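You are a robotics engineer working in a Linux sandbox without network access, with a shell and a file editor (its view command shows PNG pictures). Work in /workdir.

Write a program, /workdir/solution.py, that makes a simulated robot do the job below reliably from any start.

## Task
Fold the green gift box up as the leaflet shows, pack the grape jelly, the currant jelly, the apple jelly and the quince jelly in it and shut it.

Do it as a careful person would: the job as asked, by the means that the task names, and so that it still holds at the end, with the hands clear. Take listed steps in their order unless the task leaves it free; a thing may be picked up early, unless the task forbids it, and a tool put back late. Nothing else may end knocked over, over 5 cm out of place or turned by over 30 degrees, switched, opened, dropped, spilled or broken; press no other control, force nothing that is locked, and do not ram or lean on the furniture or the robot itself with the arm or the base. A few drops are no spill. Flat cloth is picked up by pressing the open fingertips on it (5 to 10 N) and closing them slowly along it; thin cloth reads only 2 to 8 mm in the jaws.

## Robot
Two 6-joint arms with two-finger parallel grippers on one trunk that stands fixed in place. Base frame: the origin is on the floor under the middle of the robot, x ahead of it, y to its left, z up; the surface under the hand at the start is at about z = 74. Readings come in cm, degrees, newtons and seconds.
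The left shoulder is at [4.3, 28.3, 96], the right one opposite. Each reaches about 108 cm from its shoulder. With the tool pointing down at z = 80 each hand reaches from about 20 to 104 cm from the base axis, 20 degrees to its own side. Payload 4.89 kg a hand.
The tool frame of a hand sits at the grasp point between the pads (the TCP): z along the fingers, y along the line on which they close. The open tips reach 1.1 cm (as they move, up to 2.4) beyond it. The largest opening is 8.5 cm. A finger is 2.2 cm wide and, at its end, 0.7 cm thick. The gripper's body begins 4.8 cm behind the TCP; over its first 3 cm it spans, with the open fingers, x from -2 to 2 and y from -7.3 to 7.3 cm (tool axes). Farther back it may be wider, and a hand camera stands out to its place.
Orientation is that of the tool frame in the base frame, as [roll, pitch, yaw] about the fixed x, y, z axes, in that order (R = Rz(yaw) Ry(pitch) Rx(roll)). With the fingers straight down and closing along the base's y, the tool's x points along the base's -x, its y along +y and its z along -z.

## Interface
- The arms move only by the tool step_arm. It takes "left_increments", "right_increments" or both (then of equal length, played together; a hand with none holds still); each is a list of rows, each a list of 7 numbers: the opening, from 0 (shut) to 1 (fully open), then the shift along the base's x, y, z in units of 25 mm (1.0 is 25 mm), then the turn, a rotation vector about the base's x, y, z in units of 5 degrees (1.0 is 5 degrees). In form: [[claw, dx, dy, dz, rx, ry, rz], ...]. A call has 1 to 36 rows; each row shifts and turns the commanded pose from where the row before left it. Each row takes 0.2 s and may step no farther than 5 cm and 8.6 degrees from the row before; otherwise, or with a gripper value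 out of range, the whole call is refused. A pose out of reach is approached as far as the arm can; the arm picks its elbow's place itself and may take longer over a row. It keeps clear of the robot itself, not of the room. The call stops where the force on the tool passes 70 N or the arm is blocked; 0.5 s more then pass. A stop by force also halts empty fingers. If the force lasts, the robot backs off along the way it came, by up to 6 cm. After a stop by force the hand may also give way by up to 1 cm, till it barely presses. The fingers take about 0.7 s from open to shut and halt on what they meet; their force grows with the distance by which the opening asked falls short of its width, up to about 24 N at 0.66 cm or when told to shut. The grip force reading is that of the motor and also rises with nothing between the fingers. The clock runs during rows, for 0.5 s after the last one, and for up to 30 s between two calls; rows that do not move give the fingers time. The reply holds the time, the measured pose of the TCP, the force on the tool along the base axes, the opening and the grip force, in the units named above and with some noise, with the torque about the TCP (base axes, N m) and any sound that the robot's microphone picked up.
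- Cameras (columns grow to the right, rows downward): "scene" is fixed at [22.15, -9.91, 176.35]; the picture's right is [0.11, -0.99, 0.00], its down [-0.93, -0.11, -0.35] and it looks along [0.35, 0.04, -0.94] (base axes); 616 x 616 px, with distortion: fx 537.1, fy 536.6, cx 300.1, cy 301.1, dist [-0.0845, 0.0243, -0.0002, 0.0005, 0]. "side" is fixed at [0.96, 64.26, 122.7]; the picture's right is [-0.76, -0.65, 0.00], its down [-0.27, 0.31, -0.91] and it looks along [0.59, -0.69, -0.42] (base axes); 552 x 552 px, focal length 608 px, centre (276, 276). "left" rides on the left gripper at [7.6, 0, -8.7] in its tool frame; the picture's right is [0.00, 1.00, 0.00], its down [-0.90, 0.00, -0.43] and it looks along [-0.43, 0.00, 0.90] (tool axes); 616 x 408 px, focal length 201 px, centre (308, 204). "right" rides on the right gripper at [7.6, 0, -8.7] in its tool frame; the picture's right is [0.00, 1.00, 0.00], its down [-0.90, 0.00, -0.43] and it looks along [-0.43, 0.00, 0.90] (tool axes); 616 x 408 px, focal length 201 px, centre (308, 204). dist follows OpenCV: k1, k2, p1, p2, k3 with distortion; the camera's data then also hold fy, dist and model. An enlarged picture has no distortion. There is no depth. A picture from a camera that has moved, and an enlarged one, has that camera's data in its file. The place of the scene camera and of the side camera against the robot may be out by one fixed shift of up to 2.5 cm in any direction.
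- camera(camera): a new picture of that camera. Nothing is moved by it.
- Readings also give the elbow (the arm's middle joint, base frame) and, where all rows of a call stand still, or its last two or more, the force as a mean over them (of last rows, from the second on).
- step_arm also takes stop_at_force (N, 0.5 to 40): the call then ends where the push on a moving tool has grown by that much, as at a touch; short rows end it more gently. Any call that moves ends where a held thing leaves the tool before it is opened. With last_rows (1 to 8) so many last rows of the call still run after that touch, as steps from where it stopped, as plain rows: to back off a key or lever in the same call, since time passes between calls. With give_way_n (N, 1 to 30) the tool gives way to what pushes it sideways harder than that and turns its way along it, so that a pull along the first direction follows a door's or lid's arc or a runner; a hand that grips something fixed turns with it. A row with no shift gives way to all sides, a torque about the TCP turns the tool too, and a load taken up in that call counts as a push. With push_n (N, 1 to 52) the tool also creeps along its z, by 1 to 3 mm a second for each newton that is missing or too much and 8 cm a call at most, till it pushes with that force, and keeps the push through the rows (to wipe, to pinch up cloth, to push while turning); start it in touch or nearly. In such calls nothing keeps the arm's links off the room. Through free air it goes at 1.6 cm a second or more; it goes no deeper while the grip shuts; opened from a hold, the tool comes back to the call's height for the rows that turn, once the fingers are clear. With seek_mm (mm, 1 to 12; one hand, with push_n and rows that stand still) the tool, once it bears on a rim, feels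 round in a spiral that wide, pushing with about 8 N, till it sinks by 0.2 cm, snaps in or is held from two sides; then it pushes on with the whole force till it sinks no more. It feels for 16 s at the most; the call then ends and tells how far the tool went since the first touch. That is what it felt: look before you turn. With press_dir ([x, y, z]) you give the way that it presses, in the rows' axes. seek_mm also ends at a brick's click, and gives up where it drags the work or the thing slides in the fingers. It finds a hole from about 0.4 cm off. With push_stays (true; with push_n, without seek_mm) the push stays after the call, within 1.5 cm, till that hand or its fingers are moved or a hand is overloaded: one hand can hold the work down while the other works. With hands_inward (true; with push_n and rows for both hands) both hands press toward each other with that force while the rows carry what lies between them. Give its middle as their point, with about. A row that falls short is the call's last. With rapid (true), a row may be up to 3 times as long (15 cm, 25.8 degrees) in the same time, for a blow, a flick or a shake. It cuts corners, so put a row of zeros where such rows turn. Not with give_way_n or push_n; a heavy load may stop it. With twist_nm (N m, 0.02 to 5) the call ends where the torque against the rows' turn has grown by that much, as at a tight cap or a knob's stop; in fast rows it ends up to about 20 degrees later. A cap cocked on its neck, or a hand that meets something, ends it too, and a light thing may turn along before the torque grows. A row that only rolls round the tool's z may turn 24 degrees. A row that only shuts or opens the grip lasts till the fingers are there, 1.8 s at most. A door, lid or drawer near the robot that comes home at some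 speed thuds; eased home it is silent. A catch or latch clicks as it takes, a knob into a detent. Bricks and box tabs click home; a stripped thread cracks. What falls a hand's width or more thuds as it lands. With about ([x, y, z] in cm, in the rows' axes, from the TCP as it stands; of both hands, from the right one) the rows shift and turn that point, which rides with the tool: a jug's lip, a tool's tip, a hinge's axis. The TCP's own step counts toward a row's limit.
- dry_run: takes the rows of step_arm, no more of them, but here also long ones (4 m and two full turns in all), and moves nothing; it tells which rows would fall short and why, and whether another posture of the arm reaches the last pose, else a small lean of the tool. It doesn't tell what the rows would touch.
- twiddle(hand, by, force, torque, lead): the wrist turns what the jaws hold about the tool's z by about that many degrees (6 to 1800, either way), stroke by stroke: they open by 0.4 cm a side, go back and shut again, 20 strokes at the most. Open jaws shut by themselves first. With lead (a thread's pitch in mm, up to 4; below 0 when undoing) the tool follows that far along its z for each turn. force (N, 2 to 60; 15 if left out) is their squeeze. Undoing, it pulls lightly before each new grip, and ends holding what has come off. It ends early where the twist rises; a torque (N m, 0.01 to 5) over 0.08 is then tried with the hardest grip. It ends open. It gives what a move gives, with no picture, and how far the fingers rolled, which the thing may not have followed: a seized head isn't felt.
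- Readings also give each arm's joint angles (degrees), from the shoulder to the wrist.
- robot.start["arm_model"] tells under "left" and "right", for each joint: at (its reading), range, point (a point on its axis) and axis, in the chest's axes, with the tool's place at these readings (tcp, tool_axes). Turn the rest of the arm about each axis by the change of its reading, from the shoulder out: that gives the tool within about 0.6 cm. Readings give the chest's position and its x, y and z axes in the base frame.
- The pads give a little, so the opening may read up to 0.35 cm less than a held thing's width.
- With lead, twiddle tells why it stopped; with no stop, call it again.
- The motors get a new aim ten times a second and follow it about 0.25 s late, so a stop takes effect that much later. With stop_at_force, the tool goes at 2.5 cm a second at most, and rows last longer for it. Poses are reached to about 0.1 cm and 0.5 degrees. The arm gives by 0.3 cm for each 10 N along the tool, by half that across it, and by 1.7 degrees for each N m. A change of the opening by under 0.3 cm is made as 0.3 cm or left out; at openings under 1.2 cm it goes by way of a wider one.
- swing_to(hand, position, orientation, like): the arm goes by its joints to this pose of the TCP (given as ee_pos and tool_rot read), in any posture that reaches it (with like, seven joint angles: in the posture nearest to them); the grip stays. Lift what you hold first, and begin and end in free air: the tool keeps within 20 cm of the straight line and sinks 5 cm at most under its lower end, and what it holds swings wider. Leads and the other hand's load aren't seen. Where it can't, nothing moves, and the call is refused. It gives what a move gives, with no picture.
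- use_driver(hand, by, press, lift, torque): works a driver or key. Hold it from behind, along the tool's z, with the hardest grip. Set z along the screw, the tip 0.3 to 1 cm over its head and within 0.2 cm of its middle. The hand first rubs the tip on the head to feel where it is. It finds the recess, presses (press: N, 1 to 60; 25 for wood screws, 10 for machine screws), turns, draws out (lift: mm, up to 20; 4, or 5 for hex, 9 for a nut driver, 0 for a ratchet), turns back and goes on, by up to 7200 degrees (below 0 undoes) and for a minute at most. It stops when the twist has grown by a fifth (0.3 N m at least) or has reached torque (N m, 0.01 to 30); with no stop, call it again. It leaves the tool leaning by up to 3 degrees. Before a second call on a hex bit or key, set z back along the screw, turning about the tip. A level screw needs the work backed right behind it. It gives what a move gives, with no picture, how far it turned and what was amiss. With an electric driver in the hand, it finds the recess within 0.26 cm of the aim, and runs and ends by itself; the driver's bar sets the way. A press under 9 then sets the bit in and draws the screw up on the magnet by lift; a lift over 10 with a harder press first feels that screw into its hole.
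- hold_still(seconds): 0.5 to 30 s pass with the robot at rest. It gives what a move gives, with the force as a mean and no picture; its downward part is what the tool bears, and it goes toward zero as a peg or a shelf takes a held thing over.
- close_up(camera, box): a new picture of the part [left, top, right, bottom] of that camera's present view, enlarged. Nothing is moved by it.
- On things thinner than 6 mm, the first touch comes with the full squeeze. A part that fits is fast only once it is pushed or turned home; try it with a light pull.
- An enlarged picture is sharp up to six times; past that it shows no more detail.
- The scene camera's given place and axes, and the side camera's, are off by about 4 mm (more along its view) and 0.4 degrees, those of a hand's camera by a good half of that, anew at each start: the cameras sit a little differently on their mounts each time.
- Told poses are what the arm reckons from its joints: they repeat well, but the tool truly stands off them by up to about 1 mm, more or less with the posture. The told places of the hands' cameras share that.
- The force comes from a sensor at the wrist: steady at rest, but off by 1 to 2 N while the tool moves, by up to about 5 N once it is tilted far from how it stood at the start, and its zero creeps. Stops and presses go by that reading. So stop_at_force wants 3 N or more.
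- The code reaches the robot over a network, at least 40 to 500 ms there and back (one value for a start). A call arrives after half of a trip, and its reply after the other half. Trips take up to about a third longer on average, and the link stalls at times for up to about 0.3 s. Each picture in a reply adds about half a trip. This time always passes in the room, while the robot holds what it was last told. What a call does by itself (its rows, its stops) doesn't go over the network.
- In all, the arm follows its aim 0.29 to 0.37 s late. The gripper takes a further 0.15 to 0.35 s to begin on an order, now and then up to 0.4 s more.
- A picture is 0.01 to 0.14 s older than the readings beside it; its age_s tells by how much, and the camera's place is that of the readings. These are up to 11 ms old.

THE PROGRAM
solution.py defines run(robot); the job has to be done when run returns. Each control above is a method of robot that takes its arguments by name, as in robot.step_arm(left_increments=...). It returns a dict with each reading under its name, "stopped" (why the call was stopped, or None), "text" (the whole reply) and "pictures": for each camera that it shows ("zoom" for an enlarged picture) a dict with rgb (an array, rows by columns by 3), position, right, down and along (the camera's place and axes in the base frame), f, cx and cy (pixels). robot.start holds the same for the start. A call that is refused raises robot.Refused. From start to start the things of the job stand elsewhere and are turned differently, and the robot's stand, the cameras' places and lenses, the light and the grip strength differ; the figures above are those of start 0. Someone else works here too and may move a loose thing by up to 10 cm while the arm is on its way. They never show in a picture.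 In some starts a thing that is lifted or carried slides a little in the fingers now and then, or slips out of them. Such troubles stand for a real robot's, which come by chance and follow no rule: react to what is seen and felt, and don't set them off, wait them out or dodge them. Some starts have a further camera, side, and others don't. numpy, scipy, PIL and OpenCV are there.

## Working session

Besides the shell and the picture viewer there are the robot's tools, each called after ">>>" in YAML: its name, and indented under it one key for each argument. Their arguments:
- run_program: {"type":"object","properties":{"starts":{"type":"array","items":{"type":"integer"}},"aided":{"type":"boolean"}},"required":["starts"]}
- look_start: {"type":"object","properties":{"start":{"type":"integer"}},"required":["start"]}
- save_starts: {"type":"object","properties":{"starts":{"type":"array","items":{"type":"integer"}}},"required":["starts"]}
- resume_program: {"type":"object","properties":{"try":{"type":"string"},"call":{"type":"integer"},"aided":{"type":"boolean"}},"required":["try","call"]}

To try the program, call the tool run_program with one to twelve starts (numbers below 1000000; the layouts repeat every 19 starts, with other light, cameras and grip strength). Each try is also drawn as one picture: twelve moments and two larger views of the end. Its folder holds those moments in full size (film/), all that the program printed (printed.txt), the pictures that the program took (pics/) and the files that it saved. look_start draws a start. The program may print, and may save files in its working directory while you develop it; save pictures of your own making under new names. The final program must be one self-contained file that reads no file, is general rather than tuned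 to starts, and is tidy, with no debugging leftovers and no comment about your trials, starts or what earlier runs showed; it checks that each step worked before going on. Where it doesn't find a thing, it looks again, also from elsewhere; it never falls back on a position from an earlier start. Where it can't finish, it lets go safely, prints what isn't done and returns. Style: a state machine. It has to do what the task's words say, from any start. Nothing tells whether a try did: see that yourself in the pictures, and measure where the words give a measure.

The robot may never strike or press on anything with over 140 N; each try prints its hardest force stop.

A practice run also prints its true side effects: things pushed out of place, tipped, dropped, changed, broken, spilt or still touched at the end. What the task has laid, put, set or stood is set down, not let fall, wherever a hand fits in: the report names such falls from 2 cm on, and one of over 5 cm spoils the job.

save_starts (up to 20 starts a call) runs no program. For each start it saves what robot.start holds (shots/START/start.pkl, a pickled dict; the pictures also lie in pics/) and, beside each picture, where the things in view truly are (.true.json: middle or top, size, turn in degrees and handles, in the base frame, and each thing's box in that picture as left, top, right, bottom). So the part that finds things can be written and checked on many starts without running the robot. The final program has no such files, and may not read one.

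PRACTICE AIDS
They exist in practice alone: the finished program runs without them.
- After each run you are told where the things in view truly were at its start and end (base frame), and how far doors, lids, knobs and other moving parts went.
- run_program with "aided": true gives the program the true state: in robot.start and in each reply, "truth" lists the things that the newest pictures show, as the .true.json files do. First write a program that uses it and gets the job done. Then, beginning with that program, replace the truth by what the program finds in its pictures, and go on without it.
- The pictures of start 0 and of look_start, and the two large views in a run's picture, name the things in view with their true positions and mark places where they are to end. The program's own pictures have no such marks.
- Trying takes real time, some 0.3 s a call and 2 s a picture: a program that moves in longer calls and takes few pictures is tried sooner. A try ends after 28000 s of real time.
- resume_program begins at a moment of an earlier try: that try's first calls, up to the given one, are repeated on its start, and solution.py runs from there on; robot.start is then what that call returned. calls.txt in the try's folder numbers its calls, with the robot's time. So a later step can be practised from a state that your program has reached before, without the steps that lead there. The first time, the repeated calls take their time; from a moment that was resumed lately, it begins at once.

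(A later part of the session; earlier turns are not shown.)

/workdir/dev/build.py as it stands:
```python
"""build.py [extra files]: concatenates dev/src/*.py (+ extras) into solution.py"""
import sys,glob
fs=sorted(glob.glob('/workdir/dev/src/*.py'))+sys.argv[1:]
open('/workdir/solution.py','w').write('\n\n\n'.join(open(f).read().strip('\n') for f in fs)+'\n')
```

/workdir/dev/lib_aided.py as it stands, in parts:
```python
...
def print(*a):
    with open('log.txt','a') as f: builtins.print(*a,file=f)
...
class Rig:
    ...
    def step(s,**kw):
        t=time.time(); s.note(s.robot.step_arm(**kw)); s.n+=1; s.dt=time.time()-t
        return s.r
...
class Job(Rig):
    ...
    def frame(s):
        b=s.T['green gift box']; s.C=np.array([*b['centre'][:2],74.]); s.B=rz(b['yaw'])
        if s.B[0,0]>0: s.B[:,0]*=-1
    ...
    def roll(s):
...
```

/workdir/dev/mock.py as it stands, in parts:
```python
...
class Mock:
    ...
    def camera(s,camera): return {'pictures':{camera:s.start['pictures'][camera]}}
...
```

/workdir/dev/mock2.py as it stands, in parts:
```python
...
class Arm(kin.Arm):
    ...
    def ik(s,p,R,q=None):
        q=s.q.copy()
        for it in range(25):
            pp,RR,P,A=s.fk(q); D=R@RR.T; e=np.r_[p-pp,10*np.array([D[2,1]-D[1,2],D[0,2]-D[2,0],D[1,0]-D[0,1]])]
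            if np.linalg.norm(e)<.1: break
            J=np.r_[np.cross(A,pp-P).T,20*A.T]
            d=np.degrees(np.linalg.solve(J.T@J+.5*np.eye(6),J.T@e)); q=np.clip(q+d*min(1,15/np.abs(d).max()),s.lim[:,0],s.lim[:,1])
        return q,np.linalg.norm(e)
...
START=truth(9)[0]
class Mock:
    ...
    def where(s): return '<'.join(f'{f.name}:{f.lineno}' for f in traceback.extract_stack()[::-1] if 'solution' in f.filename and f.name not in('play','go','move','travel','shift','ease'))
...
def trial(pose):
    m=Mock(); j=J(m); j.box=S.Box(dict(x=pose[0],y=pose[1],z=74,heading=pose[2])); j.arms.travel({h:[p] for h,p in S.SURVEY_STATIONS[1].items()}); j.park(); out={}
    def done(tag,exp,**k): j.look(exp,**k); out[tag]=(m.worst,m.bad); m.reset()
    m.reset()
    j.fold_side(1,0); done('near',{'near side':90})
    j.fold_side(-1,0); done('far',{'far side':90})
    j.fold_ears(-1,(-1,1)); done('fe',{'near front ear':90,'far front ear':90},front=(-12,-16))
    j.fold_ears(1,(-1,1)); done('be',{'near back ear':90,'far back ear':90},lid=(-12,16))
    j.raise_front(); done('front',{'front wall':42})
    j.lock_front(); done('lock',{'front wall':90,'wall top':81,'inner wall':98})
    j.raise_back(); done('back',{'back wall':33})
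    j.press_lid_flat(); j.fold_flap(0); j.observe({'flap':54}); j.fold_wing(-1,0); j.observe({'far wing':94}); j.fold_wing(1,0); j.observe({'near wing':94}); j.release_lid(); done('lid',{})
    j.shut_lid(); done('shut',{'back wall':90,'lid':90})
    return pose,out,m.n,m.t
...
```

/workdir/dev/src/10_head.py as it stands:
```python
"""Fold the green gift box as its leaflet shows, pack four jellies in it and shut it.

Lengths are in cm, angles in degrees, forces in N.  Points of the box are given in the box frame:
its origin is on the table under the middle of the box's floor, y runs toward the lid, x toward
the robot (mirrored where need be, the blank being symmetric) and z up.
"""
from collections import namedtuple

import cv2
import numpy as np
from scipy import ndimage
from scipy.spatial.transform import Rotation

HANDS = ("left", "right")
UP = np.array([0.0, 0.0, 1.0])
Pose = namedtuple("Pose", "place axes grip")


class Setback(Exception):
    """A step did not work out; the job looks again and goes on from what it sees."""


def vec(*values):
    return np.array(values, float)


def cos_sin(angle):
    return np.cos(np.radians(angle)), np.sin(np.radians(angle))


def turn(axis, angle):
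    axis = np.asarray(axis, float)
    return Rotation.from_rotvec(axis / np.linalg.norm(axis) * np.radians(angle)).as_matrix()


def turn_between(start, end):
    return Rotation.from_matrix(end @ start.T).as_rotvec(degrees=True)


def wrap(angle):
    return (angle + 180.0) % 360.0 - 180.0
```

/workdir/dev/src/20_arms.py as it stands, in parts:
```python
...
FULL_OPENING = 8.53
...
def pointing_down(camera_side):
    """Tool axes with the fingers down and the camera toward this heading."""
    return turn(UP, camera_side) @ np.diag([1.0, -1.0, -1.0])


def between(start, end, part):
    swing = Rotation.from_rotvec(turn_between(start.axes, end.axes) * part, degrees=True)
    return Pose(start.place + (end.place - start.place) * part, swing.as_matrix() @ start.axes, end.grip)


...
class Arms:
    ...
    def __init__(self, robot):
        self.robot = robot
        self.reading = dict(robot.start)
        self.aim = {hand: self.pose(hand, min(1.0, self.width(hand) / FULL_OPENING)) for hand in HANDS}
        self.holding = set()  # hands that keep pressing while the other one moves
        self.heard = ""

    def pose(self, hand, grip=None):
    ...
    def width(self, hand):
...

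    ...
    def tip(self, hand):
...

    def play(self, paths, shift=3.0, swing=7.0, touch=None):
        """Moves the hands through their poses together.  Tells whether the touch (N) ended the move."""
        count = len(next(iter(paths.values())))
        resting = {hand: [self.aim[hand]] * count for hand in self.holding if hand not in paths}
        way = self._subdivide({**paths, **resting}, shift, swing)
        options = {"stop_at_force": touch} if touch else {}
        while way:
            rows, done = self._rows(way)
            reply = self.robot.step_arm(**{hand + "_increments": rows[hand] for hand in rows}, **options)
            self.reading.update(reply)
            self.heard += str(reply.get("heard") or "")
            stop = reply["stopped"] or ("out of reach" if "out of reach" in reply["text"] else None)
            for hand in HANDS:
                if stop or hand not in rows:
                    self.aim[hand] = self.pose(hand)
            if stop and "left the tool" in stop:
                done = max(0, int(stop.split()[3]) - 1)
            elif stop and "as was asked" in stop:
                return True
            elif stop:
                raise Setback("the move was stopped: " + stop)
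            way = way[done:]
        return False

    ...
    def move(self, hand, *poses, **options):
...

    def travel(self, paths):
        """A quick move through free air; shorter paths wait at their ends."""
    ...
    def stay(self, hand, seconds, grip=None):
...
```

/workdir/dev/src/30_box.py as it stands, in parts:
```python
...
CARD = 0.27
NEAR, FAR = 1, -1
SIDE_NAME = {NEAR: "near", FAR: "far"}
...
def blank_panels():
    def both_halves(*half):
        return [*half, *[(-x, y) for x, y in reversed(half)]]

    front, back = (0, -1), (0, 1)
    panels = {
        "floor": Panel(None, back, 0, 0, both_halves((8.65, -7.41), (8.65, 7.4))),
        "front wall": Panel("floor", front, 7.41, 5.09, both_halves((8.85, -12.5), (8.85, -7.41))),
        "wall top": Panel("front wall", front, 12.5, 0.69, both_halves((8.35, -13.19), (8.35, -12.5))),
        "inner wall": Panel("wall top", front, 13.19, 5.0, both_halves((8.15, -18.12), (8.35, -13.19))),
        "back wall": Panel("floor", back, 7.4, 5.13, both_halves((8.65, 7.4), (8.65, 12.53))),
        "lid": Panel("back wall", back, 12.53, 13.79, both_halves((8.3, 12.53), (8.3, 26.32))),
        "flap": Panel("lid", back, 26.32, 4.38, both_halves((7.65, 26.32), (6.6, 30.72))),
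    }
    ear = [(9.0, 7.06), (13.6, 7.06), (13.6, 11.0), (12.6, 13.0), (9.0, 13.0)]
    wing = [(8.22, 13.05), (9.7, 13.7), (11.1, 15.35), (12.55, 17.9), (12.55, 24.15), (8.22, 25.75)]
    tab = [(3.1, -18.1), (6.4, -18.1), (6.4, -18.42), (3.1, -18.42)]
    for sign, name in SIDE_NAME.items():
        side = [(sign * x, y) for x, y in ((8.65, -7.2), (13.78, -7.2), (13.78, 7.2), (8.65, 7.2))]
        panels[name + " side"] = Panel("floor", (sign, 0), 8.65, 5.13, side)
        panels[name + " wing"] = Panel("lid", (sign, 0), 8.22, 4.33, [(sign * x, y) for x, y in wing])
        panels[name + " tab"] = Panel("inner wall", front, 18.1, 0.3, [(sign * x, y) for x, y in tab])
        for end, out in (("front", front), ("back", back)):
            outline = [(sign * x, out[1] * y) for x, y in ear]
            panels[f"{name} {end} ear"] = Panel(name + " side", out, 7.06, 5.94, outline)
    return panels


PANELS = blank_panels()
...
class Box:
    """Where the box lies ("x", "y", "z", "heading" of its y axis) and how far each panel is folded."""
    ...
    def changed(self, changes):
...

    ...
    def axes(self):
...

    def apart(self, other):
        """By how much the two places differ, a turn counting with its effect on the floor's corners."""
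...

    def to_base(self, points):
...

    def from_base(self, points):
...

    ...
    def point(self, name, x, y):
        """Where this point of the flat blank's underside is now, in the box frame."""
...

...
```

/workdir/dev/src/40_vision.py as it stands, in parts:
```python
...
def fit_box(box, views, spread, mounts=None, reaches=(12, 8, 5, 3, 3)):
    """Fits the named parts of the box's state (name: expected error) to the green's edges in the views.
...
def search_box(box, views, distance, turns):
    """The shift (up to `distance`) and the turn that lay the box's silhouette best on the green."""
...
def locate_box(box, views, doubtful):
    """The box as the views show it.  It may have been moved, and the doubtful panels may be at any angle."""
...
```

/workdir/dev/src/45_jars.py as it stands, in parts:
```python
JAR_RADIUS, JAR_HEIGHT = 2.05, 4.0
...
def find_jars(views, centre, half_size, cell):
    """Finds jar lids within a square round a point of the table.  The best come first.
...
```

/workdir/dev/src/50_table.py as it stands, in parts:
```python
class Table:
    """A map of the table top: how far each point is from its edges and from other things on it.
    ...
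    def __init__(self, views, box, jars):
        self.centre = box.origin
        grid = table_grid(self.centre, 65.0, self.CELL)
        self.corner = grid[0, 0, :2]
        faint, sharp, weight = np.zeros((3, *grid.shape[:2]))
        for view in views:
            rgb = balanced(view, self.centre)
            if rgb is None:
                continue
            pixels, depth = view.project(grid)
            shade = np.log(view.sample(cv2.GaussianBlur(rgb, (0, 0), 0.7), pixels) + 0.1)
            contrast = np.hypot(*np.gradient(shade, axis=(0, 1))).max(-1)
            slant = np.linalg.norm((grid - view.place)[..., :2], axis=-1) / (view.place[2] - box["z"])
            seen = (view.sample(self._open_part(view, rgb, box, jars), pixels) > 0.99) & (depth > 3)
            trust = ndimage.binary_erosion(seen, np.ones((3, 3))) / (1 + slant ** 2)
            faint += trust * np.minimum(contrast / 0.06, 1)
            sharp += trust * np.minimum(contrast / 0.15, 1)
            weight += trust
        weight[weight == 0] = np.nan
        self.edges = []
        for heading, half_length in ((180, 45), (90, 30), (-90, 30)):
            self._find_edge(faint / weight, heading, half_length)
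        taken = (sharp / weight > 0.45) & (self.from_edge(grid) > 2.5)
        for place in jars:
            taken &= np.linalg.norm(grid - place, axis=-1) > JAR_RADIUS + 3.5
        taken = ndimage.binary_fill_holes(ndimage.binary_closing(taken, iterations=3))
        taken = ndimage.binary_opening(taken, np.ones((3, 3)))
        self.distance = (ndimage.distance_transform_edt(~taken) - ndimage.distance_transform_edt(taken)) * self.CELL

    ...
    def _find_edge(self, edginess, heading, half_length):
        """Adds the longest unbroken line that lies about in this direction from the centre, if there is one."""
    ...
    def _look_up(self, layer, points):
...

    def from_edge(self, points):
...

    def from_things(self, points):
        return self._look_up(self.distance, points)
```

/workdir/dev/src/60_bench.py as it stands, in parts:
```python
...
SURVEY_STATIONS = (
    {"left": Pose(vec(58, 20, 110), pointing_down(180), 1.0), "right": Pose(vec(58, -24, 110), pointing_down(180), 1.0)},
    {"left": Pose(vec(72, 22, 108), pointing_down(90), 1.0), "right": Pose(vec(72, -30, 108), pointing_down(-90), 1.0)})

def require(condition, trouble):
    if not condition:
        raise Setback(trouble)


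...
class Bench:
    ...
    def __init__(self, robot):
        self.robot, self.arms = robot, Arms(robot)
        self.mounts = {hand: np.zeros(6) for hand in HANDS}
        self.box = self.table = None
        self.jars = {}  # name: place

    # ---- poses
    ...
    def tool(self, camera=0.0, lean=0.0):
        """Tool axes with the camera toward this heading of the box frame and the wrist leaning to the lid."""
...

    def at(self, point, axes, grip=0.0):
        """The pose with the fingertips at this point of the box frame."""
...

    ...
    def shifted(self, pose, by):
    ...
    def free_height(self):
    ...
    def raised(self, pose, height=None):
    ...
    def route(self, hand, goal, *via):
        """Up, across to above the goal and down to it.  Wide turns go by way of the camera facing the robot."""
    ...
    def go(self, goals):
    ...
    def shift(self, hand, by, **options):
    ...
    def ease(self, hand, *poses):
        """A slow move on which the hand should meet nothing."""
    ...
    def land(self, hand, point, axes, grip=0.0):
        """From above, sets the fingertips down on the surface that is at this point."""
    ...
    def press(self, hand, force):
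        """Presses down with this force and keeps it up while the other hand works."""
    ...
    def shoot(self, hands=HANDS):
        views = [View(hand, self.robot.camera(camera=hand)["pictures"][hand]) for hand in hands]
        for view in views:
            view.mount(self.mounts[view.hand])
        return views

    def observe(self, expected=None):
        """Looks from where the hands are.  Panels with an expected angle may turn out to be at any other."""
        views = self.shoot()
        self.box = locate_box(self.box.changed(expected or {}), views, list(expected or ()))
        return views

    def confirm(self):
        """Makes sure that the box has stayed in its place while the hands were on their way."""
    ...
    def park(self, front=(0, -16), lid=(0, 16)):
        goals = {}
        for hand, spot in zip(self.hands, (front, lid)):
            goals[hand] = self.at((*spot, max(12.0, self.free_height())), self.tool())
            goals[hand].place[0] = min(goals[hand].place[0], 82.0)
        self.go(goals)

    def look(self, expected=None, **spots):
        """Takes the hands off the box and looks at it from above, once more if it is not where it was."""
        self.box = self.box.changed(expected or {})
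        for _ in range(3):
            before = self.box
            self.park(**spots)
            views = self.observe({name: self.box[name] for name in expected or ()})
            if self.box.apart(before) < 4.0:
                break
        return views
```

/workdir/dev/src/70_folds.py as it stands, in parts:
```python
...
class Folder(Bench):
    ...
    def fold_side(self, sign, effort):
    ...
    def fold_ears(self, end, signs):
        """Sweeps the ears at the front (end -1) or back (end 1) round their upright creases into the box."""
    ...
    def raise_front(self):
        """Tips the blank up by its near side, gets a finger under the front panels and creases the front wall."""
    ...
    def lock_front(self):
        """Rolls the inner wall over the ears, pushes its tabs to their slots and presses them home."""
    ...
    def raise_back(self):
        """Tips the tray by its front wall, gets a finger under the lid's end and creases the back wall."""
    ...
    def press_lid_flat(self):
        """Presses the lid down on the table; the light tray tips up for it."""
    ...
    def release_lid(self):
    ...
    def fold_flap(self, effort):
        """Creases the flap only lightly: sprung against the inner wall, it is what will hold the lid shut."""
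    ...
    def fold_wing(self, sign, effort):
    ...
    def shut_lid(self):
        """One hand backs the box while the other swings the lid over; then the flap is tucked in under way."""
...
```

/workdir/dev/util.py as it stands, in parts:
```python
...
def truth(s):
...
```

```bash
cd /workdir/dev && time OMP_NUM_THREADS=1 OPENBLAS_NUM_THREADS=1 python mock2.py && cat > grid_show.py <<'EOF'
import pickle,numpy as np,collections
G={p:o for p,o,n,t in pickle.load(open('/tmp/grid.pkl','rb'))}
for tag in ('near','far','fe','be','front','lock','back','lid','shut'):
    print('##',tag,' (heading -90; d=-20 | 0 | 20; cols y=-20..20)')
    for x in (52,60,68,74,80):
        print(x,' | '.join(' '.join(f"{G[x,y,-90+d][tag][0][0]:4.1f}{'R' if G[x,y,-90+d][tag][1][0]>.25 else ' '}" for y in (-20,-10,0,10,20)) for d in (-20,0,20)))
print('asym',max(abs(G[x,y,h][t][0][0]-G[x,-y,-h][t][0][0]) for x,y,h in G for t in G[x,y,h] if x<=68 and G[x,y,h][t][0][0]>0))
EOF
python grid_show.py
```

```text
## near  (heading -90; d=-20 | 0 | 20; cols y=-20..20)
52  2.0   2.0   2.0   2.0   2.0  |  2.0   2.0   2.0   2.0   2.0  |  2.0   2.0   2.0   2.0   2.0 
60  2.0   2.0   2.0   2.0   2.0  |  2.0   2.0   2.0   2.0   2.0  |  2.0   2.0   2.0   2.0   2.0 
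68  2.0   2.0   2.0   2.0   2.0  |  2.0   2.0   2.0   2.0   2.0  |  2.0   2.0   2.0   2.0   2.0 
74  2.0   2.0   2.0   2.0   2.0  |  2.0   2.0   2.0   2.0   2.0  |  2.0   2.0   2.0   2.0   2.0 
80  2.0   2.0   2.0   2.0   2.0  |  2.0   2.0   2.0   2.0   2.0  |  2.0   2.0   2.0   2.0   6.1R
## far  (heading -90; d=-20 | 0 | 20; cols y=-20..20)
52  1.8   1.8   1.8   1.8   1.8  |  1.8   1.8   1.8   1.8   1.8  |  1.8   1.8   1.8   1.8   1.8 
60  4.9R  1.8   1.8   1.8   1.8  |  1.8R  1.8   1.8   1.8   1.8  |  1.8   1.8   1.8   1.8   1.8 
68  9.1R  3.2R  1.8   1.8   1.8  |  9.3R  1.8R  1.8   1.8   1.8  |  1.8R  1.8   1.8   1.8   1.8 
74 11.8R  3.9R -1.3R  1.8   1.8  | 11.7R  8.2R  1.8R  1.8   1.8  | 10.2R  1.8R  1.8   1.8   1.8 
80 14.5R  8.4R  3.4R  0.3R  1.8R | 15.3R 11.7R  7.0R  1.5R  1.8R | 12.5R 10.1R  1.8R  1.8R  1.8 
## fe  (heading -90; d=-20 | 0 | 20; cols y=-20..20)
52  2.1   2.1   2.1   2.1   2.1  |  2.1   2.1   2.1   2.1   2.1  |  2.1   2.1   2.1   2.1   2.1 
60 -0.7R  2.1   2.1   2.1   2.1  |  2.1   2.1   2.1   2.1   2.1  |  2.1   2.1   2.1   2.1   2.1 
68  2.4R  0.5R  2.1   2.1   2.1  |  0.8R  2.1   2.1   2.1   2.1  |  2.1   2.1   2.1   2.1   2.1 
74  4.7R  2.1R  0.6R  2.1   2.1  |  4.3R  0.4R  2.1   2.1   2.1  |  6.7R  2.1   2.1   2.1   2.1 
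80 10.8R  5.2R  2.9R  3.2R  2.1  | 11.0R  2.6R  0.3R  2.1   2.1  | 13.5R  3.2R  2.1   2.1   2.1R
## be  (heading -90; d=-20 | 0 | 20; cols y=-20..20)
52  2.1   2.1   2.1   2.1   2.1  |  2.1   2.1   2.1   2.1   2.1  |  2.1   2.1   2.1   2.1   2.1 
60  8.2R  2.1   2.1   2.1   2.1  |  2.1   2.1   2.1   2.1   2.1  |  2.1   2.1   2.1   2.1   2.1 
68 16.8R 10.3R  2.1   2.1   2.1  |  7.2R  2.1   2.1   2.1   2.1R |  2.1   2.1   2.1   2.1   2.4R
74 18.9R 16.4R 11.8R  2.1   2.1R | 16.7R  7.8R  2.1   2.1R  4.3R |  7.3R  2.1   2.1R  2.1R  4.7R
80 20.1R 17.9R 17.0R 12.7R 10.1R | 21.9R 16.9R 10.8R  2.6R 11.0R | 18.3R  7.3R  2.9R  5.2R 10.8R
## front  (heading -90; d=-20 | 0 | 20; cols y=-20..20)
52  6.0   6.0   6.0   6.0   6.0  |  6.0   6.0   6.0   6.0   6.0  |  6.0   6.0   6.0   6.0   6.0 
60 -0.4R  6.0   6.0   6.0   6.0  |  6.0   6.0   6.0   6.0   6.0  |  6.0   6.0   6.0   6.0   6.0 
68  5.9R  1.1R  6.0   6.0   6.0  | -1.0R  6.0   6.0   6.0   6.0  |  6.0   6.0   6.0   6.0   8.8R
74  9.4R  6.3R  2.8R  6.0   6.0  |  6.5R -0.1R  6.0   6.0  13.2R |  2.0R  6.0   6.0   8.0R 16.9R
80 14.8R  9.0R  6.5R  4.1R 21.2R | 12.6R  6.2R  2.1R 11.4R 21.3R |  8.2R  0.2R 10.0R 16.6R 24.0R
## lock  (heading -90; d=-20 | 0 | 20; cols y=-20..20)
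52  1.3   1.3   1.3   1.3   1.3  |  1.3   1.3   1.3   1.3   1.3  |  1.3   1.3   1.3   1.3   1.3 
60 -0.2R  1.3   1.3   1.3   1.3  |  1.3   1.3   1.3   1.3   1.3  |  1.3   1.3   1.3   1.3   1.3 
68  8.4R -1.5R  1.3   1.3   1.3  |  7.2R  1.3   1.3   1.3   1.3  |  1.3   1.3   1.3   1.3  18.4R
74 13.9R  5.2R -1.8R  1.3   1.3  | 13.2R  5.1R  1.3   1.3  16.5R | 11.1R  1.3   1.3  18.9R 21.6R
80 17.5R 12.1R  3.3R -1.6R 16.0R | 18.9R 11.6R  4.5R 17.8R 23.8R | 16.9R  9.8R 19.7R 20.9R 23.4R
## back  (heading -90; d=-20 | 0 | 20; cols y=-20..20)
52  2.6   2.6   2.6   2.6   2.7  |  2.6   2.6   2.6   2.6   2.6  |  2.7   2.7   2.6   2.6   2.6 
60 17.6R  2.6   2.6   2.6   2.7  |  2.7   2.6   2.6   2.6   2.6  |  2.7   2.7   2.6   2.6   2.6 
68 26.4R 17.7R  2.6   2.6   2.7  | 18.1R  2.6   2.6   2.6   2.6  |  2.7   2.7   2.7   2.6   4.0R
74 32.0R 26.4R 18.2R  2.7   2.7  | 25.5R 19.3R  2.6   2.6   6.7R | 17.4R  2.7   2.7   3.1R 11.5R
80 34.1R 28.4R 24.7R 21.2R  9.3R | 33.3R 26.0R 22.2R  5.9R 15.0R | 15.6R 17.0R  4.3R 10.5R 19.3R
## lid  (heading -90; d=-20 | 0 | 20; cols y=-20..20)
52  1.2   1.2   1.2   1.2   1.2  |  1.2   1.2   1.2   1.2   1.2  |  1.2   1.2   1.2   1.2   1.2 
60 18.0R  1.2   1.2   1.2   1.2  |  1.2   1.2   1.2   1.2   1.2  |  1.2   1.2   1.2   1.2   1.2 
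68 18.3R 15.4R  1.2   1.2   1.2  | 18.4R  1.2   1.2   1.2   1.2  |  3.5R  1.2   1.2   1.2R -2.3R
74 18.8R 16.5R 12.4R  1.2   1.2  | 24.0R 19.6R  1.2   1.2  -4.0R | 17.8R  1.2R -1.5R -1.8R -1.2R
80 19.7R 16.5R 15.0R 11.4R -5.0R | 25.6R 21.6R 18.8R -3.4R -3.5R | 17.2R 15.2R -0.4R  0.1R  2.5R
## shut  (heading -90; d=-20 | 0 | 20; cols y=-20..20)
52  5.4   5.4   5.4   5.4   5.4  |  5.4   5.4   5.4   5.4   5.4  |  5.4   5.4   5.4   5.4   5.4 
60  8.1R  5.4   5.4   5.4   5.4  |  5.4   5.4   5.4   5.4   5.4  |  5.4   5.4   5.4   5.4   5.4 
68 11.8R  8.5R  5.4   5.4   5.4  |  7.3R  5.4   5.4   5.4   5.4  |  5.4   5.4   5.4   5.4  11.8R
74 16.5R 11.0R  8.3R  5.4   5.4  | 12.2R  7.5R  5.4   5.4  15.2R |  7.2R  5.4   5.4  10.8R 16.1R
80 22.2R 16.8R 12.0R  9.1R 19.3R | 16.3R 12.8R  8.3R 13.9R 21.2R | 11.7R  8.4R 10.7R 14.6R 21.6R
asym 0.05437335836796109
real	2m33.075s
user	4m54.827s
sys	0m0.254s
```

```bash
cd /workdir/dev && cat > t6.py <<'EOF'
from mock2 import *
def maxx(y,z,R,h='left'):
    a=Arm(START,h); x=50
    p0=np.array(START[h+'_ee_pos']); R0=Rot.from_euler('xyz',START[h+'_tool_rot'],degrees=True).as_matrix()
    for t in np.linspace(0,1,12):
        P=S.between(S.Pose(p0,R0,0),S.Pose(np.array([50,y,74+z])-R[:,2]*2.4,R,0),t); a.q,e=a.ik(P.place,P.axes)
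    while True:
        a.q,e=a.ik(np.array([x,y,74+z])-R[:,2]*2.4,R)
        if e>.2 or a.q[2]<14: break
        x+=.25
    W=np.array([x,y,74+z])-R[:,2]*26.6
    return x,np.hypot(W[0]-6,W[1]-42)
for tag,L in (('down',np.eye(3)),('own30',S.turn((-1,0,0),30)),('away14',S.turn((-1,0,0),-14)),('back20',S.turn((0,1,0),-20)),('back35',S.turn((0,1,0),-35))):
    for z in (0,10,18):
        print(tag,z,' '.join('%5.1f/%4.1f'%maxx(y,z,L@S.pointing_down(180)) for y in (-20,-10,0,10,20,35,50)))
EOF
python t6.py
```

```text
down 0  74.0/92.0  82.0/92.1  88.0/92.1  92.2/92.0  95.5/92.2  97.8/92.0  97.8/92.1
down 10  72.5/90.9  80.5/90.9  86.5/90.8  91.0/90.8  94.2/91.0  96.8/91.0  96.5/90.9
down 18  69.8/88.9  78.2/89.0  84.5/89.0  89.0/89.0  92.2/89.0  94.8/89.0  94.8/89.1
own30 0  84.0/92.0  89.5/92.0  93.5/92.1  96.2/92.2  97.8/92.2  98.0/92.2  95.5/92.0
own30 10  83.5/91.5  89.0/91.6  93.0/91.6  95.5/91.4  97.0/91.4  97.0/91.2  94.5/91.0
own30 18  82.0/90.3  87.5/90.2  91.5/90.2  94.0/90.0  95.5/89.9  95.5/89.7  92.8/89.3
away14 0  67.2/91.8  77.0/92.0  84.2/92.0  89.8/92.1  93.5/92.0  97.2/92.2  98.2/92.3
away14 10  65.2/90.5  75.2/90.6  82.8/90.8  88.2/90.8  92.5/91.1  96.0/91.0  97.0/91.0
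away14 18  62.2/88.6  72.8/88.7  80.5/88.9  86.2/89.0  90.5/89.2  94.2/89.3  95.5/89.5
back20 0  82.8/91.8  90.8/91.8  96.5/91.6 101.0/91.7 104.0/91.6 106.5/91.7 106.5/91.8
back20 10  82.0/91.2  90.0/91.2  96.0/91.2 100.5/91.2 103.5/91.1 106.0/91.2 105.8/91.0
back20 18  80.0/89.8  88.2/89.8  94.5/89.8  99.0/89.8 102.0/89.6 104.5/89.7 104.5/89.8
back35 0  87.5/90.7  95.2/90.4 101.2/90.3 105.8/90.3 108.8/90.2 111.2/90.3 111.2/90.3
back35 10  87.5/90.7  95.5/90.6 101.5/90.6 105.8/90.3 109.0/90.5 111.2/90.3 111.2/90.3
back35 18  86.2/89.8  94.5/89.8 100.5/89.7 105.0/89.6 108.0/89.5 110.5/89.5 110.5/89.6
```

```bash
cd /workdir/dev/src && python - <<'EOF'
s=open('20_arms.py').read()
s=s.replace('''def between(start, end, part):''','''def spare_reach(hand, wrist):
    """How much farther from its shoulder this hand's wrist could go."""
    return 92.0 - np.linalg.norm(wrist - vec(6, 42 if hand == "left" else -42, 96), axis=-1)


def wrist_of(pose):
    return pose.place - 24.2 * pose.axes[:, 2]


def between(start, end, part):''')
s=s.replace('''        self.heard = ""
''','''        self.loaded = False  # whether a hand carries something that it must not lose
        self.heard = ""
''')
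s=s.replace('if stop and "left the tool" in stop:','if stop and "left the tool" in stop and not self.loaded:')
open('20_arms.py','w').write(s)

s=open('30_box.py').read()
s+='''
    def rims(self):
        """Points along the edges of all panels, in the box frame."""
        points = []
        for name, panel in PANELS.items():
            corners = [self.point(name, *corner) for corner in panel.outline]
            for start, end in zip(corners, np.roll(corners, -1, 0)):
                points += list(np.linspace(start, end, int(np.linalg.norm(end - start) / 2.5) + 1, endpoint=False))
        return np.array(points)
'''
open('30_box.py','w').write(s)

s=open('50_table.py').read()
s=s.replace('''        self.edges = []
        for heading, half_length in ((180, 45), (90, 30), (-90, 30)):
            self._find_edge(faint / weight, heading, half_length)
''','''        self.edges = []
        self._find_edge(faint / weight, 180, 45)
        self.edges = self.edges or [(vec(-1, 0, 0), 12.0)]  # the blank's floor does lie on the table
        for heading in (90, -90):
            self._find_edge(faint / weight, heading, 30)
''')
s=s.rstrip()+'''

    def room(self, points, jars):
        """How far the points are from the nearest jar or other thing, the latter being known less well."""
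        room = self._look_up(self.distance, points) - 1.0
        for place in jars:
            room = np.minimum(room, np.hypot(points[..., 0] - place[0], points[..., 1] - place[1]) - JAR_RADIUS)
        return room
'''
s=s.replace('''    def from_things(self, points):
        return self._look_up(self.distance, points)

''','')
open('50_table.py','w').write(s)

s=open('60_bench.py').read()
s=s.replace('''            goals[hand] = self.at((*spot, max(12.0, self.free_height())), self.tool())
            goals[hand].place[0] = min(goals[hand].place[0], 82.0)
''','''            goals[hand] = self.at((*spot, max(12.0, self.free_height())), self.tool())
            while spare_reach(hand, wrist_of(goals[hand])) < 1 and goals[hand].place[0] > 40:
                goals[hand].place[0] -= 1.0
''')
s=s.replace('''        self.jars = {}  # name: place
''','''        self.views = []  # the newest ones
        self.jars = {}  # name: place
''')
s=s.replace('''        views = self.shoot()
        self.box = locate_box(self.box.changed(expected or {}), views, list(expected or ()))
        return views
''','''        self.views = self.shoot()
        self.box = locate_box(self.box.changed(expected or {}), self.views, list(expected or ()))
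''')
s=s.replace('''            views = self.observe({name''','''            self.observe({name''').replace('''                break
        return views
''','''                break
''')
s+='''
    # ---- room to work

    def nearer_hand(self, *places):
        return max(HANDS, key=lambda hand: min(spare_reach(hand, place + 34 * UP) for place in places))

    def stand_aside(self, hand, *places):
        """A pose for this hand, out of the way of the other one's work at these places."""
        side = 1 if hand == "left" else -1
        y = side * max(20.0, max(side * place[1] for place in places) + 28.0)
        return Pose(vec(min(self.box["x"], 70.0), y, self.box["z"] + 22.0), pointing_down(180), 1.0)

    def hover(self, point, grip, *places):
        """Brings the hand that best reaches the places above this point of the box and takes the other away."""
        hand = self.nearer_hand(*places)
        other = other_hand(hand)
        self.go({hand: self.at((*point, self.free_height()), self.tool(), grip), other: self.stand_aside(other, *places)})
        return hand

    def drag(self, goal):
        """Slides the box to the goal's place with two fingertips pressed on its floor."""
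        hand = self.hover((0, 0.6), 0.8, self.box.origin, goal.origin)
        self.confirm()
        self.land(hand, (0, 0.6, CARD), self.tool(), 0.8)
        self.press(hand, 20.0)
        start, swing = self.arms.aim[hand], turn(UP, wrap(goal["heading"] - self.box["heading"]))
        end = Pose(goal.origin + swing @ (start.place - self.box.origin), swing @ start.axes, start.grip)
        self.arms.move(hand, end, end, end, shift=1.2, swing=3.0)
        self.shift(hand, 1.5 * UP, shift=0.5)
        self.box = goal
        self.look()

    def make_room(self, needs):
        """Drags the box to where the first of these needs is met, and if possible the later ones too."""
        for _ in range(3):
            for jar in find_jars(self.views, self.box.origin, 50.0, 0.25):
                if jar.score > 0.6 and 2 < np.linalg.norm(jar.place - self.jars.get(jar.name, jar.place)) < 12:
                    self.jars[jar.name] = jar.place
            goal = better_place(self.box, needs, self.table, list(self.jars.values()))
            if goal is None:
                return
            self.drag(goal)
'''
open('60_bench.py','w').write(s)
s=open('10_head.py').read()
s=s.replace("from collections import namedtuple","from collections import Counter, namedtuple")
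s=s.replace('''def vec(*values):''','''def other_hand(hand):
    return HANDS[1 - HANDS.index(hand)]


def vec(*values):''')
open('10_head.py','w').write(s)
EOF
cat > 55_plan.py <<'EOF'
# ------------------------------------------------------------------------------- where to work

# What a step needs, in the box frame: patches (x0, x1, y0, y1) free for the fingers, spots that have
# to be on the table, and where the wrists of the front hand and the lid hand have to get to.
Needs = namedtuple("Needs", "free on_table front_wrist lid_wrist")
NEAR_SIDE_NEEDS = Needs([(13, 17, -4.5, 0)], [(16.5, -1.5)], [(6, -2)], [(-2, 15)])
FAR_SIDE_NEEDS = Needs([(-18.5, -13, -4.5, 0)], [(-16.5, -1.5)], [(-15.6, -1.5)], [(2, 15)])
EAR_NEEDS = Needs([(-17, 15.5, -12, 12)], [], [(-14.5, -7.5)], [(-14.5, 7.5)])
FRONT_NEEDS = Needs([(1, 8.5, -26, -18)], [(4.7, -18)], [(0, 3)], [(8.6, 10.4)])
LID_NEEDS = Needs([(-3.5, 3.5, 30, 38), (-17.5, 16, 19, 25), (-16, 15, 0, 19), (-4, 4, -16, -8)],
                  [(0, 33.5), (15.3, 21.5), (-15.3, 21.5)], [(0, 4.6), (-3.4, 0)], [(-14.4, 21.5), (-3.4, 2)])
FLOOR_CORNERS = [(x, y) for x in (-8.65, 8.65) for y in (-7.4, 7.4)]
GREATEST_SKEW = 20.0  # of the box's y axis against the line of the shoulders


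def laid_out(places, points, height):
    """Box-frame points (x, y) for each place (x, y, heading) of the box, in the base frame."""
    (c, s), points = cos_sin(places[:, 2:]), np.array(points, float)
    x, y = points[:, 0] * np.where(s > 0, -1, 1), points[:, 1]
    return np.stack([places[:, :1] + x * s + y * c, places[:, 1:2] - x * c + y * s, 0 * (x * s) + height], -1)


def better_place(box, needs, table, jars):
    """The box at a place that suits the first of the needs better than its own does, or None."""
    crosswise = 90.0 * np.sign(box["heading"])
    here = vec(box["x"], box["y"], box["heading"])
    grid = np.meshgrid(np.arange(50.0, 83.0), np.arange(-24.0, 24.5, 1.5),
                       crosswise + np.linspace(-GREATEST_SKEW, GREATEST_SKEW, 9))
    places = np.vstack([here, np.stack(grid, -1).reshape(-1, 3)])
    rims = np.unique(np.round(box.rims()[:, :2]), axis=0)

    def least_room(points, where=places):
        return table.room(laid_out(where, points, 0), jars).min(1)

    def slack(need):
        free = [(x, y) for x0, x1, y0, y1 in need.free
                for x in np.linspace(x0, x1, int((x1 - x0) / 3) + 2) for y in np.linspace(y0, y1, int((y1 - y0) / 3) + 2)]
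        hands = HANDS if crosswise < 0 else HANDS[::-1]
        reach = [spare_reach(hand, laid_out(places, wrists, box["z"] + 35)).min(1) - 0.5
                 for hand, wrists in zip(hands, (need.front_wrist, need.lid_wrist))]
        on_table = table.from_edge(laid_out(places, [*need.on_table, *FLOOR_CORNERS], 0)).min(1) - 0.5
        return np.array([least_room(free) - 0.5, least_room(rims) - 0.3, on_table, *reach])

    def shortfall(slacks, wanted=0.0):
        return np.maximum(wanted - slacks, 0).sum(0)

    now = slack(needs[0])
    skew = np.abs(places[:, 2] - crosswise)
    trouble = shortfall(now) + np.maximum(skew - GREATEST_SKEW - 3, 0)
    if trouble[0] == 0:
        return None
    swept = np.min([least_room(rims, here + part * (places - here)) for part in np.linspace(0.15, 0.9, 6)], 0)
    trouble += np.maximum(min(0.5, now[1, 0]) - swept, 0)
    cost = (20 * trouble + 3 * shortfall(now, 1.5) + 0.3 * shortfall(now, 4.0) + 0.3 * np.maximum(2 - swept, 0)
            + sum(np.minimum(0.5 * shortfall(slack(need), 1.5), 1.0) for need in needs[1:])
            + 0.03 * skew + 0.02 * np.linalg.norm((places - here) * (1, 1, 0.3), axis=1))
    best = cost.argmin()
    return box.changed(dict(zip(("x", "y", "heading"), places[best]))) if trouble[best] < trouble[0] - 0.2 or (
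        trouble[best] == 0) else None
EOF
cat > 80_pack.py <<'EOF'
# -------------------------------------------------------------------------------------- packing

SLOTS = [(x, y) for y in (-1.9, 3.5) for x in (-3.4, 3.4)]  # clear of the flap and the wings
GRASP_HEIGHT, CARRY_HEIGHT = 3.2, 10.0  # of the TCP above the table
OPEN, CLOSED, RELEASED = 0.85, 0.3, 0.6


class Packer(Folder):
    """Finds the jars and carries them into the box."""

    def __init__(self, robot):
        super().__init__(robot)
        self.mistaken = []  # sightings that a closer look did not bear out
        self.load = None  # the hand that carries a jar and the pose in which it took it

    def note_jars(self, sightings):
        """Keeps the best sighting of each jar."""
        for jar in reversed(sightings):
            if not any(jar.name == name and np.linalg.norm(jar.place - place) < 2 for name, place in self.mistaken):
                self.jars[jar.name] = jar.place

    def search_jar(self, name):
        """Looks over the whole table again, from further stations if need be."""
        views = []
        for station in (*SURVEY_STATIONS, *FURTHER_STATIONS):
            self.go(station)
            views += self.shoot()
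            if len(views) > 2:
                self.note_jars([jar for jar in find_jars(views, vec(68, -5, self.box["z"]), 55.0, 0.25) if jar.name == name])
            if name in self.jars:
                return
        self.mistaken = []
        raise Setback(f"the {name} jelly is not to be seen")

    def other_jars(self, name):
        return [place for other, place in self.jars.items() if other != name]

    def in_box(self, place):
        x, y, _ = self.box.from_base(place)
        return abs(x) < 8.0 and abs(y) < 7.0

    def choose_grasp(self, name):
        """The hand and the pose that take this jar with most room for the fingers, knuckles and camera."""
        place, rims = self.jars[name], self.box.to_base(self.box.rims())
        hand = self.nearer_hand(place)
        parts = [(vec(0, side * 4.2, 1.5), 1.5) for side in (-1, 1)] + [(vec(0, side * 5.6, -6), 2.3) for side in (-1, 1)]
        parts += [(vec(7.8, 0, -9.3), 2.6), (vec(0, 0, -20), 4.5)]

        def cost(option):
            heading, lean = option
            pose = grasp(heading, lean)
            lack = 10 * max(0.0, 1.5 - spare_reach(hand, wrist_of(self.raised(pose))))
            for offset, radius in parts:
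                part = pose.place + pose.axes @ offset
                low = part[2] - radius
                room = float(self.table.room(part, self.other_jars(name) if low < place[2] + JAR_HEIGHT else []))
                taller = rims[rims[:, 2] > max(low, place[2] + 1)]
                room = min([room + max(0.0, 0.25 * (low - place[2])), *np.linalg.norm((taller - part)[:, :2], axis=1)])
                lack += max(0.0, radius + 1.5 - room) ** 2
            return lack + 0.03 * lean + 0.002 * abs(heading - 180)

        def grasp(heading, lean):
            return Pose(place + GRASP_HEIGHT * UP, pointing_down(heading) @ turn((0, 1, 0), -lean), OPEN)

        options = [(heading, lean) for heading in range(90, 271, 15) for lean in (0, 10, 20, 30)]
        return hand, grasp(*min(options, key=cost))

    def sight_jar(self, hand, name, place):
        """Looks for the jar round this place through the camera of the hand above it."""
        for jar in find_jars(self.shoot([hand]), place, 13.0, 0.1):
            if jar.name == name and jar.score > 0.52:
                return jar.place
        return None

    def approach_jar(self, name):
        """Brings an open hand above the jar, following it if it has been moved.  Returns the hand and its grasp."""
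        for _ in range(5):
            if name not in self.jars:
                self.search_jar(name)
            place = self.jars[name]
            hand, grasp = self.choose_grasp(name)
            above, other = self.raised(grasp, 8.0), other_hand(hand)
            via = above._replace(place=vec(min(place[0], self.box["x"] + 6), *above.place[1:]))
            self.arms.travel({hand: self.route(hand, above, via._replace(axes=pointing_down(180))),
                              other: self.route(other, self.stand_aside(other, place, self.box.origin))})
            seen = self.sight_jar(hand, name, place)
            if seen is None:
                self.mistaken.append((name, self.jars.pop(name)))
                continue
            self.jars[name] = seen
            if np.linalg.norm(seen - place) < 1.2:
                return hand, grasp._replace(place=seen + GRASP_HEIGHT * UP)
        raise Setback(f"the {name} jelly could not be found again")

    def free_slot(self, name):
        start = self.box.from_base(self.jars[name])

        def merit(slot):
            room = [np.linalg.norm(place - self.box.to_base((*slot, 0))) for place in self.other_jars(name)]
            return 100 * min([5.0, *room]) - abs(slot[1] - start[1]) - 0.01 * slot[0]

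        return max(SLOTS, key=merit)

    def way_to_slot(self, grasp, slot):
        """Poses that carry a jar low over the table, round the standing lid, to above its slot."""
        lean = turn((0, 1, 0), -np.degrees(np.arcsin(np.hypot(*grasp.axes[:2, 2]))))
        x, y, _ = self.box.from_base(grasp.place)

        def over(x, y, camera):
            return Pose(self.box.to_base((x, y, CARRY_HEIGHT)), self.tool(camera) @ lean, CLOSED)

        way = [Pose(self.box.to_base((x, y, CARRY_HEIGHT)), grasp.axes, CLOSED)]
        if y > 8:
            lane = 12.5 if x > 0 else -12.5
            way += [over(lane, y, 0), over(lane, slot[1], 0)]
        elif y < -10:
            way += [over(slot[0], y, 0)]
        return [*way, over(*slot, -90)]

    def holds_jar(self, hand):
        return abs(self.arms.width(hand) - 2 * JAR_RADIUS) < 0.6

    def set_down(self, hand, pose):
        """Lowers the held jar till it stands, at about this pose, and lets go of it."""
        pose = pose._replace(grip=CLOSED)
        self.arms.move(hand, self.shifted(pose, 0.8 * UP), touch=4.0) or self.arms.move(
            hand, self.shifted(pose, -1.2 * UP), touch=4.0, shift=0.4)
        require(self.arms.pose(hand).place[2] < pose.place[2] + 2.2, "the jar came down on something")
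        self.load, self.arms.loaded = None, False
        self.arms.stay(hand, 1.2, RELEASED)
        self.shift(hand, 7.0 * UP, shift=1.5)

    def pack_jar(self, name):
        hand, grasp = self.approach_jar(name)
        self.ease(hand, grasp)
        self.arms.stay(hand, 1.4, CLOSED)
        require(self.holds_jar(hand), f"the fingers missed the {name} jelly")
        self.load, self.arms.loaded = (hand, grasp), True
        slot = self.free_slot(name)
        try:
            way = self.way_to_slot(grasp, slot)
            self.arms.move(hand, *way, way[-1], way[-1], shift=2.5)
            self.observe()
            goal = self.way_to_slot(grasp, slot)[-1]
            self.arms.move(hand, goal, shift=2.5)
            require(self.holds_jar(hand), f"the {name} jelly slipped out of the fingers")
            self.set_down(hand, self.shifted(goal, (GRASP_HEIGHT + CARD - CARRY_HEIGHT) * UP))
        finally:
            self.jars[name] = vec(*self.arms.pose(hand).place[:2], self.box["z"])
        self.arms.stay(hand, 1.0, OPEN)
        seen = self.sight_jar(hand, name, self.jars[name] + CARD * UP)
        require(seen is not None and np.linalg.norm(seen - self.jars[name]) < 1.5, f"the {name} jelly is not in its place")
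EOF
cat > 90_job.py <<'EOF'
# ------------------------------------------------------------------------------ state machine

JELLIES = ("grape", "currant", "apple", "quince")
TABLE_HEIGHT = 74.0  # roughly; the survey feels for it


class Job(Packer):
    """Each state does one step and checks it.  After a setback the job recovers and tries the step again."""

    ATTEMPTS = 5

    def __init__(self, robot):
        super().__init__(robot)
        self.attempts = Counter()
        self.state = None
        self.changing = []  # the panels that the present step may have moved
        self.states = {
            "find the blank": self.survey,
            "fold the near side": lambda: self.side(NEAR, [NEAR_SIDE_NEEDS, FAR_SIDE_NEEDS, EAR_NEEDS, FRONT_NEEDS]),
            "fold the far side": lambda: self.side(FAR, [FAR_SIDE_NEEDS, EAR_NEEDS, FRONT_NEEDS]),
            "fold the front ears": lambda: self.ears(-1, "front"),
            "fold the back ears": lambda: self.ears(1, "back"),
            "fold and lock the front wall": self.front_wall,
            "fold the back wall": self.back_wall,
            "fold the flap and the wings": self.lid_panels,
            **{f"pack the {name} jelly": (lambda name=name: self.pack_jar(name)) for name in JELLIES},
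            "shut the lid": self.shut,
        }

    def work(self):
        to_do, troubled = list(self.states), False
        while to_do and self.attempts[to_do[0]] < self.ATTEMPTS:
            self.state = to_do[0]
            try:
                if troubled:
                    self.recover()
                troubled = False
                self.states[self.state]()
                to_do.pop(0)
            except (Setback, self.robot.Refused) as trouble:
                print(f"{self.state}: {trouble}")
                self.attempts[self.state] += 1
                troubled = True
        try:
            self.let_go()
            self.withdraw()
        except (Setback, self.robot.Refused) as trouble:
            print(f"withdrawing: {trouble}")
        print("Not done: " + ", ".join(to_do) if to_do else "The box is folded, packed and shut.")

    @property
    def effort(self):
        """Grows with each failed attempt at the present step."""
        return min(self.attempts[self.state], 3)

    # ---- recovery

    def let_go(self):
        """Puts a carried jar back where it stood and frees both hands of the box."""
        self.arms.holding.clear()
        self.arms.loaded = False
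        if self.load and self.holds_jar(self.load[0]):
            hand, grasp = self.load
            self.go({hand: self.raised(grasp._replace(grip=CLOSED), 8.0)})
            self.set_down(hand, grasp)
            self.jars[self.state.split()[2]] = vec(*grasp.place[:2], self.box["z"])
        self.load = None
        for hand in HANDS:
            grip = self.arms.aim[hand].grip
            if self.arms.width(hand) > grip * FULL_OPENING + 0.12:
                self.arms.move(hand, *[self.arms.pose(hand, min(1.0, grip + 0.45))] * 5)

    def recover(self):
        self.let_go()
        if self.box:
            self.box = Box(self.box.state)
        if self.table:
            self.look({name: self.box[name] for name in self.changing})

    def withdraw(self):
        if self.box:
            self.go({hand: self.stand_aside(hand, self.box.origin) for hand in HANDS})

    # ---- states

    def survey(self):
        """Finds the blank, the jars and the table's edges, and sets the hands' cameras right on the blank."""
        stations = []
        for station in SURVEY_STATIONS:
            self.arms.travel({hand: [self.arms.pose(hand)._replace(place=vec(*self.arms.pose(hand).place[:2], 105.0)), pose]
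                              for hand, pose in station.items()})
            stations.append(self.shoot())
        views = sum(stations, [])
        place = {"x": 3.0, "y": 3.0, "heading": 5.0}
        guess = search_box(Box({"x": 70.0, "y": 0.0, "z": TABLE_HEIGHT, "heading": 0.0}), views, 30.0, range(0, 360, 5))
        self.box, support, _ = fit_box(guess, views, place)
        require(support > 100, "the blank is not to be seen")

        hand = self.hover((0, 0), 0.0, self.box.origin)
        self.arms.move(hand, self.at((0, 0, 3.0), self.tool()))
        require(self.arms.move(hand, self.at((0, 0, -2.0), self.tool()), touch=4.0, shift=0.4), "the table is not to be felt")
        self.box = self.box.changed({"z": self.arms.tip(hand)[2] - CARD + 0.02})
        self.look()
        stations.append(self.views)
        require(all(locate_box(self.box, station, []).apart(self.box) < 1.5 for station in stations), "the blank has been moved")

        views = sum(stations, [])
        self.box = fit_box(self.box, views, place, self.mounts, reaches=(5, 3, 3, 3))[0]
        self.note_jars(find_jars(views, vec(68, -5, self.box["z"]), 55.0, 0.25))
        self.table = Table(views, self.box, list(self.jars.values()))

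    def check(self, expected, least, **spots):
        """Looks at the box and makes sure that the panels just folded have stayed up."""
        self.look(expected, **spots)
        for name in expected:
            require(self.box[name] >= least, f"the {name} stands at only {self.box[name]:.0f} degrees")

    def side(self, sign, needs):
        name = SIDE_NAME[sign] + " side"
        self.changing = [name]
        self.make_room(needs)
        self.fold_side(sign, self.effort)
        self.check({name: 94.0}, 83.0)

    def ears(self, end, end_name):
        names = {sign: f"{SIDE_NAME[sign]} {end_name} ear" for sign in (FAR, NEAR)}
        self.changing = list(names.values())
        self.make_room([EAR_NEEDS, FRONT_NEEDS])
        self.fold_ears(end, [sign for sign in names if self.box[names[sign]] < 70] or list(names))
        self.check(dict.fromkeys(names.values(), 90.0), 60.0, **({"front": (-12, -16)} if end < 0 else {"lid": (-12, 16)}))

    def front_wall(self):
        self.changing = ["front wall", "wall top", "inner wall"]
        self.make_room([FRONT_NEEDS, LID_NEEDS])
        if self.box["front wall"] < 25:
            self.raise_front()
            self.check({"front wall": 42.0}, 25.0)
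        self.lock_front()
        clicked = "click" in self.arms.heard
        self.box = self.box.changed({"wall top": 81.0, "inner wall": 98.0})
        self.check({"front wall": 90.0}, 80.0)
        require(clicked, "the tabs did not click into their slots")

    def back_wall(self):
        self.changing = ["back wall"]
        self.make_room([LID_NEEDS])
        if self.box["back wall"] < 20:
            self.raise_back()
        self.check({"back wall": 33.0}, 20.0)

    def lid_panels(self):
        self.changing = ["back wall", "flap", "far wing", "near wing"]
        self.make_room([LID_NEEDS])
        self.press_lid_flat()
        if self.box["flap"] < 35:
            self.fold_flap(self.effort)
            self.box = self.box.changed({"flap": 54.0})
        for sign in (FAR, NEAR):
            name = SIDE_NAME[sign] + " wing"
            if self.box[name] < 86:
                self.fold_wing(sign, self.effort)
                self.box = self.box.changed({name: 94.0})
        self.release_lid()
        self.look({name: self.box[name] for name in self.changing}, front=(0, 0), lid=(0, 34))
        for name, least in (("flap", 35), ("far wing", 86), ("near wing", 86)):
            require(self.box[name] >= least, f"the {name} stands at only {self.box[name]:.0f} degrees")

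    def shut(self):
        self.changing = ["back wall", "lid"]
        self.shut_lid()
        self.box = self.box.changed({"flap": 87.0})
        self.check({"back wall": 89.0, "lid": 91.0}, 82.0)


def run(robot):
    Job(robot).work()
EOF
python - <<'EOF'
s=open('/workdir/dev/src/60_bench.py').read()
s=s.replace('''

def require(''','''FURTHER_STATIONS = (
    {"left": Pose(vec(62, 38, 100), pointing_down(180), 1.0), "right": Pose(vec(62, -45, 100), pointing_down(180), 1.0)},
    {"left": Pose(vec(80, 34, 104), pointing_down(180), 1.0), "right": Pose(vec(80, -38, 104), pointing_down(180), 1.0)})


def require(''',1).replace('1.0)})\nFURTHER','1.0)})\nFURTHER')
open('/workdir/dev/src/60_bench.py','w').write(s)
EOF
cd .. && python build.py && python -c "
import sys; sys.path.insert(0,'/workdir'); import solution" && python - <<'EOF'
import json
print(json.dumps(json.load(open('/workdir/runs/033_start19/truth.json'))[-1][1],indent=0)[:1500].replace('\n',' '))
EOF
```

```text
{ "green gift box": { "name": "green gift box", "centre": [ 54.8, 1.7, 74.1 ], "size": [ 17.3, 14.8, 0.3 ], "yaw": 154.0, "tilt": 0, "foot_top_z": [ 74.0, 74.3 ] }, "grape jelly": { "name": "grape jelly", "centre": [ 50.5, 34.8, 76.0 ], "size": [ 4.1, 4.1, 4.0 ], "yaw": 120.0, "tilt": 0, "foot_top_z": [ 74.0, 78.0 ] }, "green gift box inside": { "name": "green gift box inside", "top": [ 54.8, 1.5, 74.3 ], "size": [ 14.6, 11.1 ], "yaw": 154.0 }, "currant jelly": { "name": "currant jelly", "centre": [ 63.9, -33.0, 76.0 ], "size": [ 4.1, 4.1, 4.0 ], "yaw": -128.0, "tilt": 0, "foot_top_z": [ 74.0, 78.0 ] }, "apple jelly": { "name": "apple jelly", "centre": [ 69.8, 30.4, 76.0 ], "size": [ 4.1, 4.1, 4.0 ], "yaw": 148.0, "tilt": 0, "foot_top_z": [ 74.0, 78.0 ] }, "quince jelly": { "name": "quince jelly",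 "centre": [ 53.1, -34.9, 76.0 ], "size": [ 4.1, 4.1, 4.0 ], "yaw": 53.0, "tilt": 0, "foot_top_z": [ 74.0, 78.0 ] }, "green gift box left lid wing": { "name": "green gift box left lid wing", "centre": [ 55.3, -20.5, 74.1 ], "handles": [ [ 56.2, -22.3, 74.1 ] ], "moves": "turns", "axis": [ -0.44, -0.9, 0.0 ], "pivot": [ 53.7, -19.4, 74.1 ], "now": 0.0, "shut_open": [ 90.0, 0.0 ] }, "green gift box lid": { "name": "green gift box lid", "centre": [ 46.3, -15.8, 74.1 ], "moves": "turns", "axis": [ -0.9, 0.44, 0.0 ], "pivot": [ 49.4, -9.6, 74.1 ], "now": -0.0, "shut_open": [ 90.0, 0.0 ] }, "green gift box left back ear": { "name": "green gift box left back ear", "centre": [ 60.5, -12.2, 7
```

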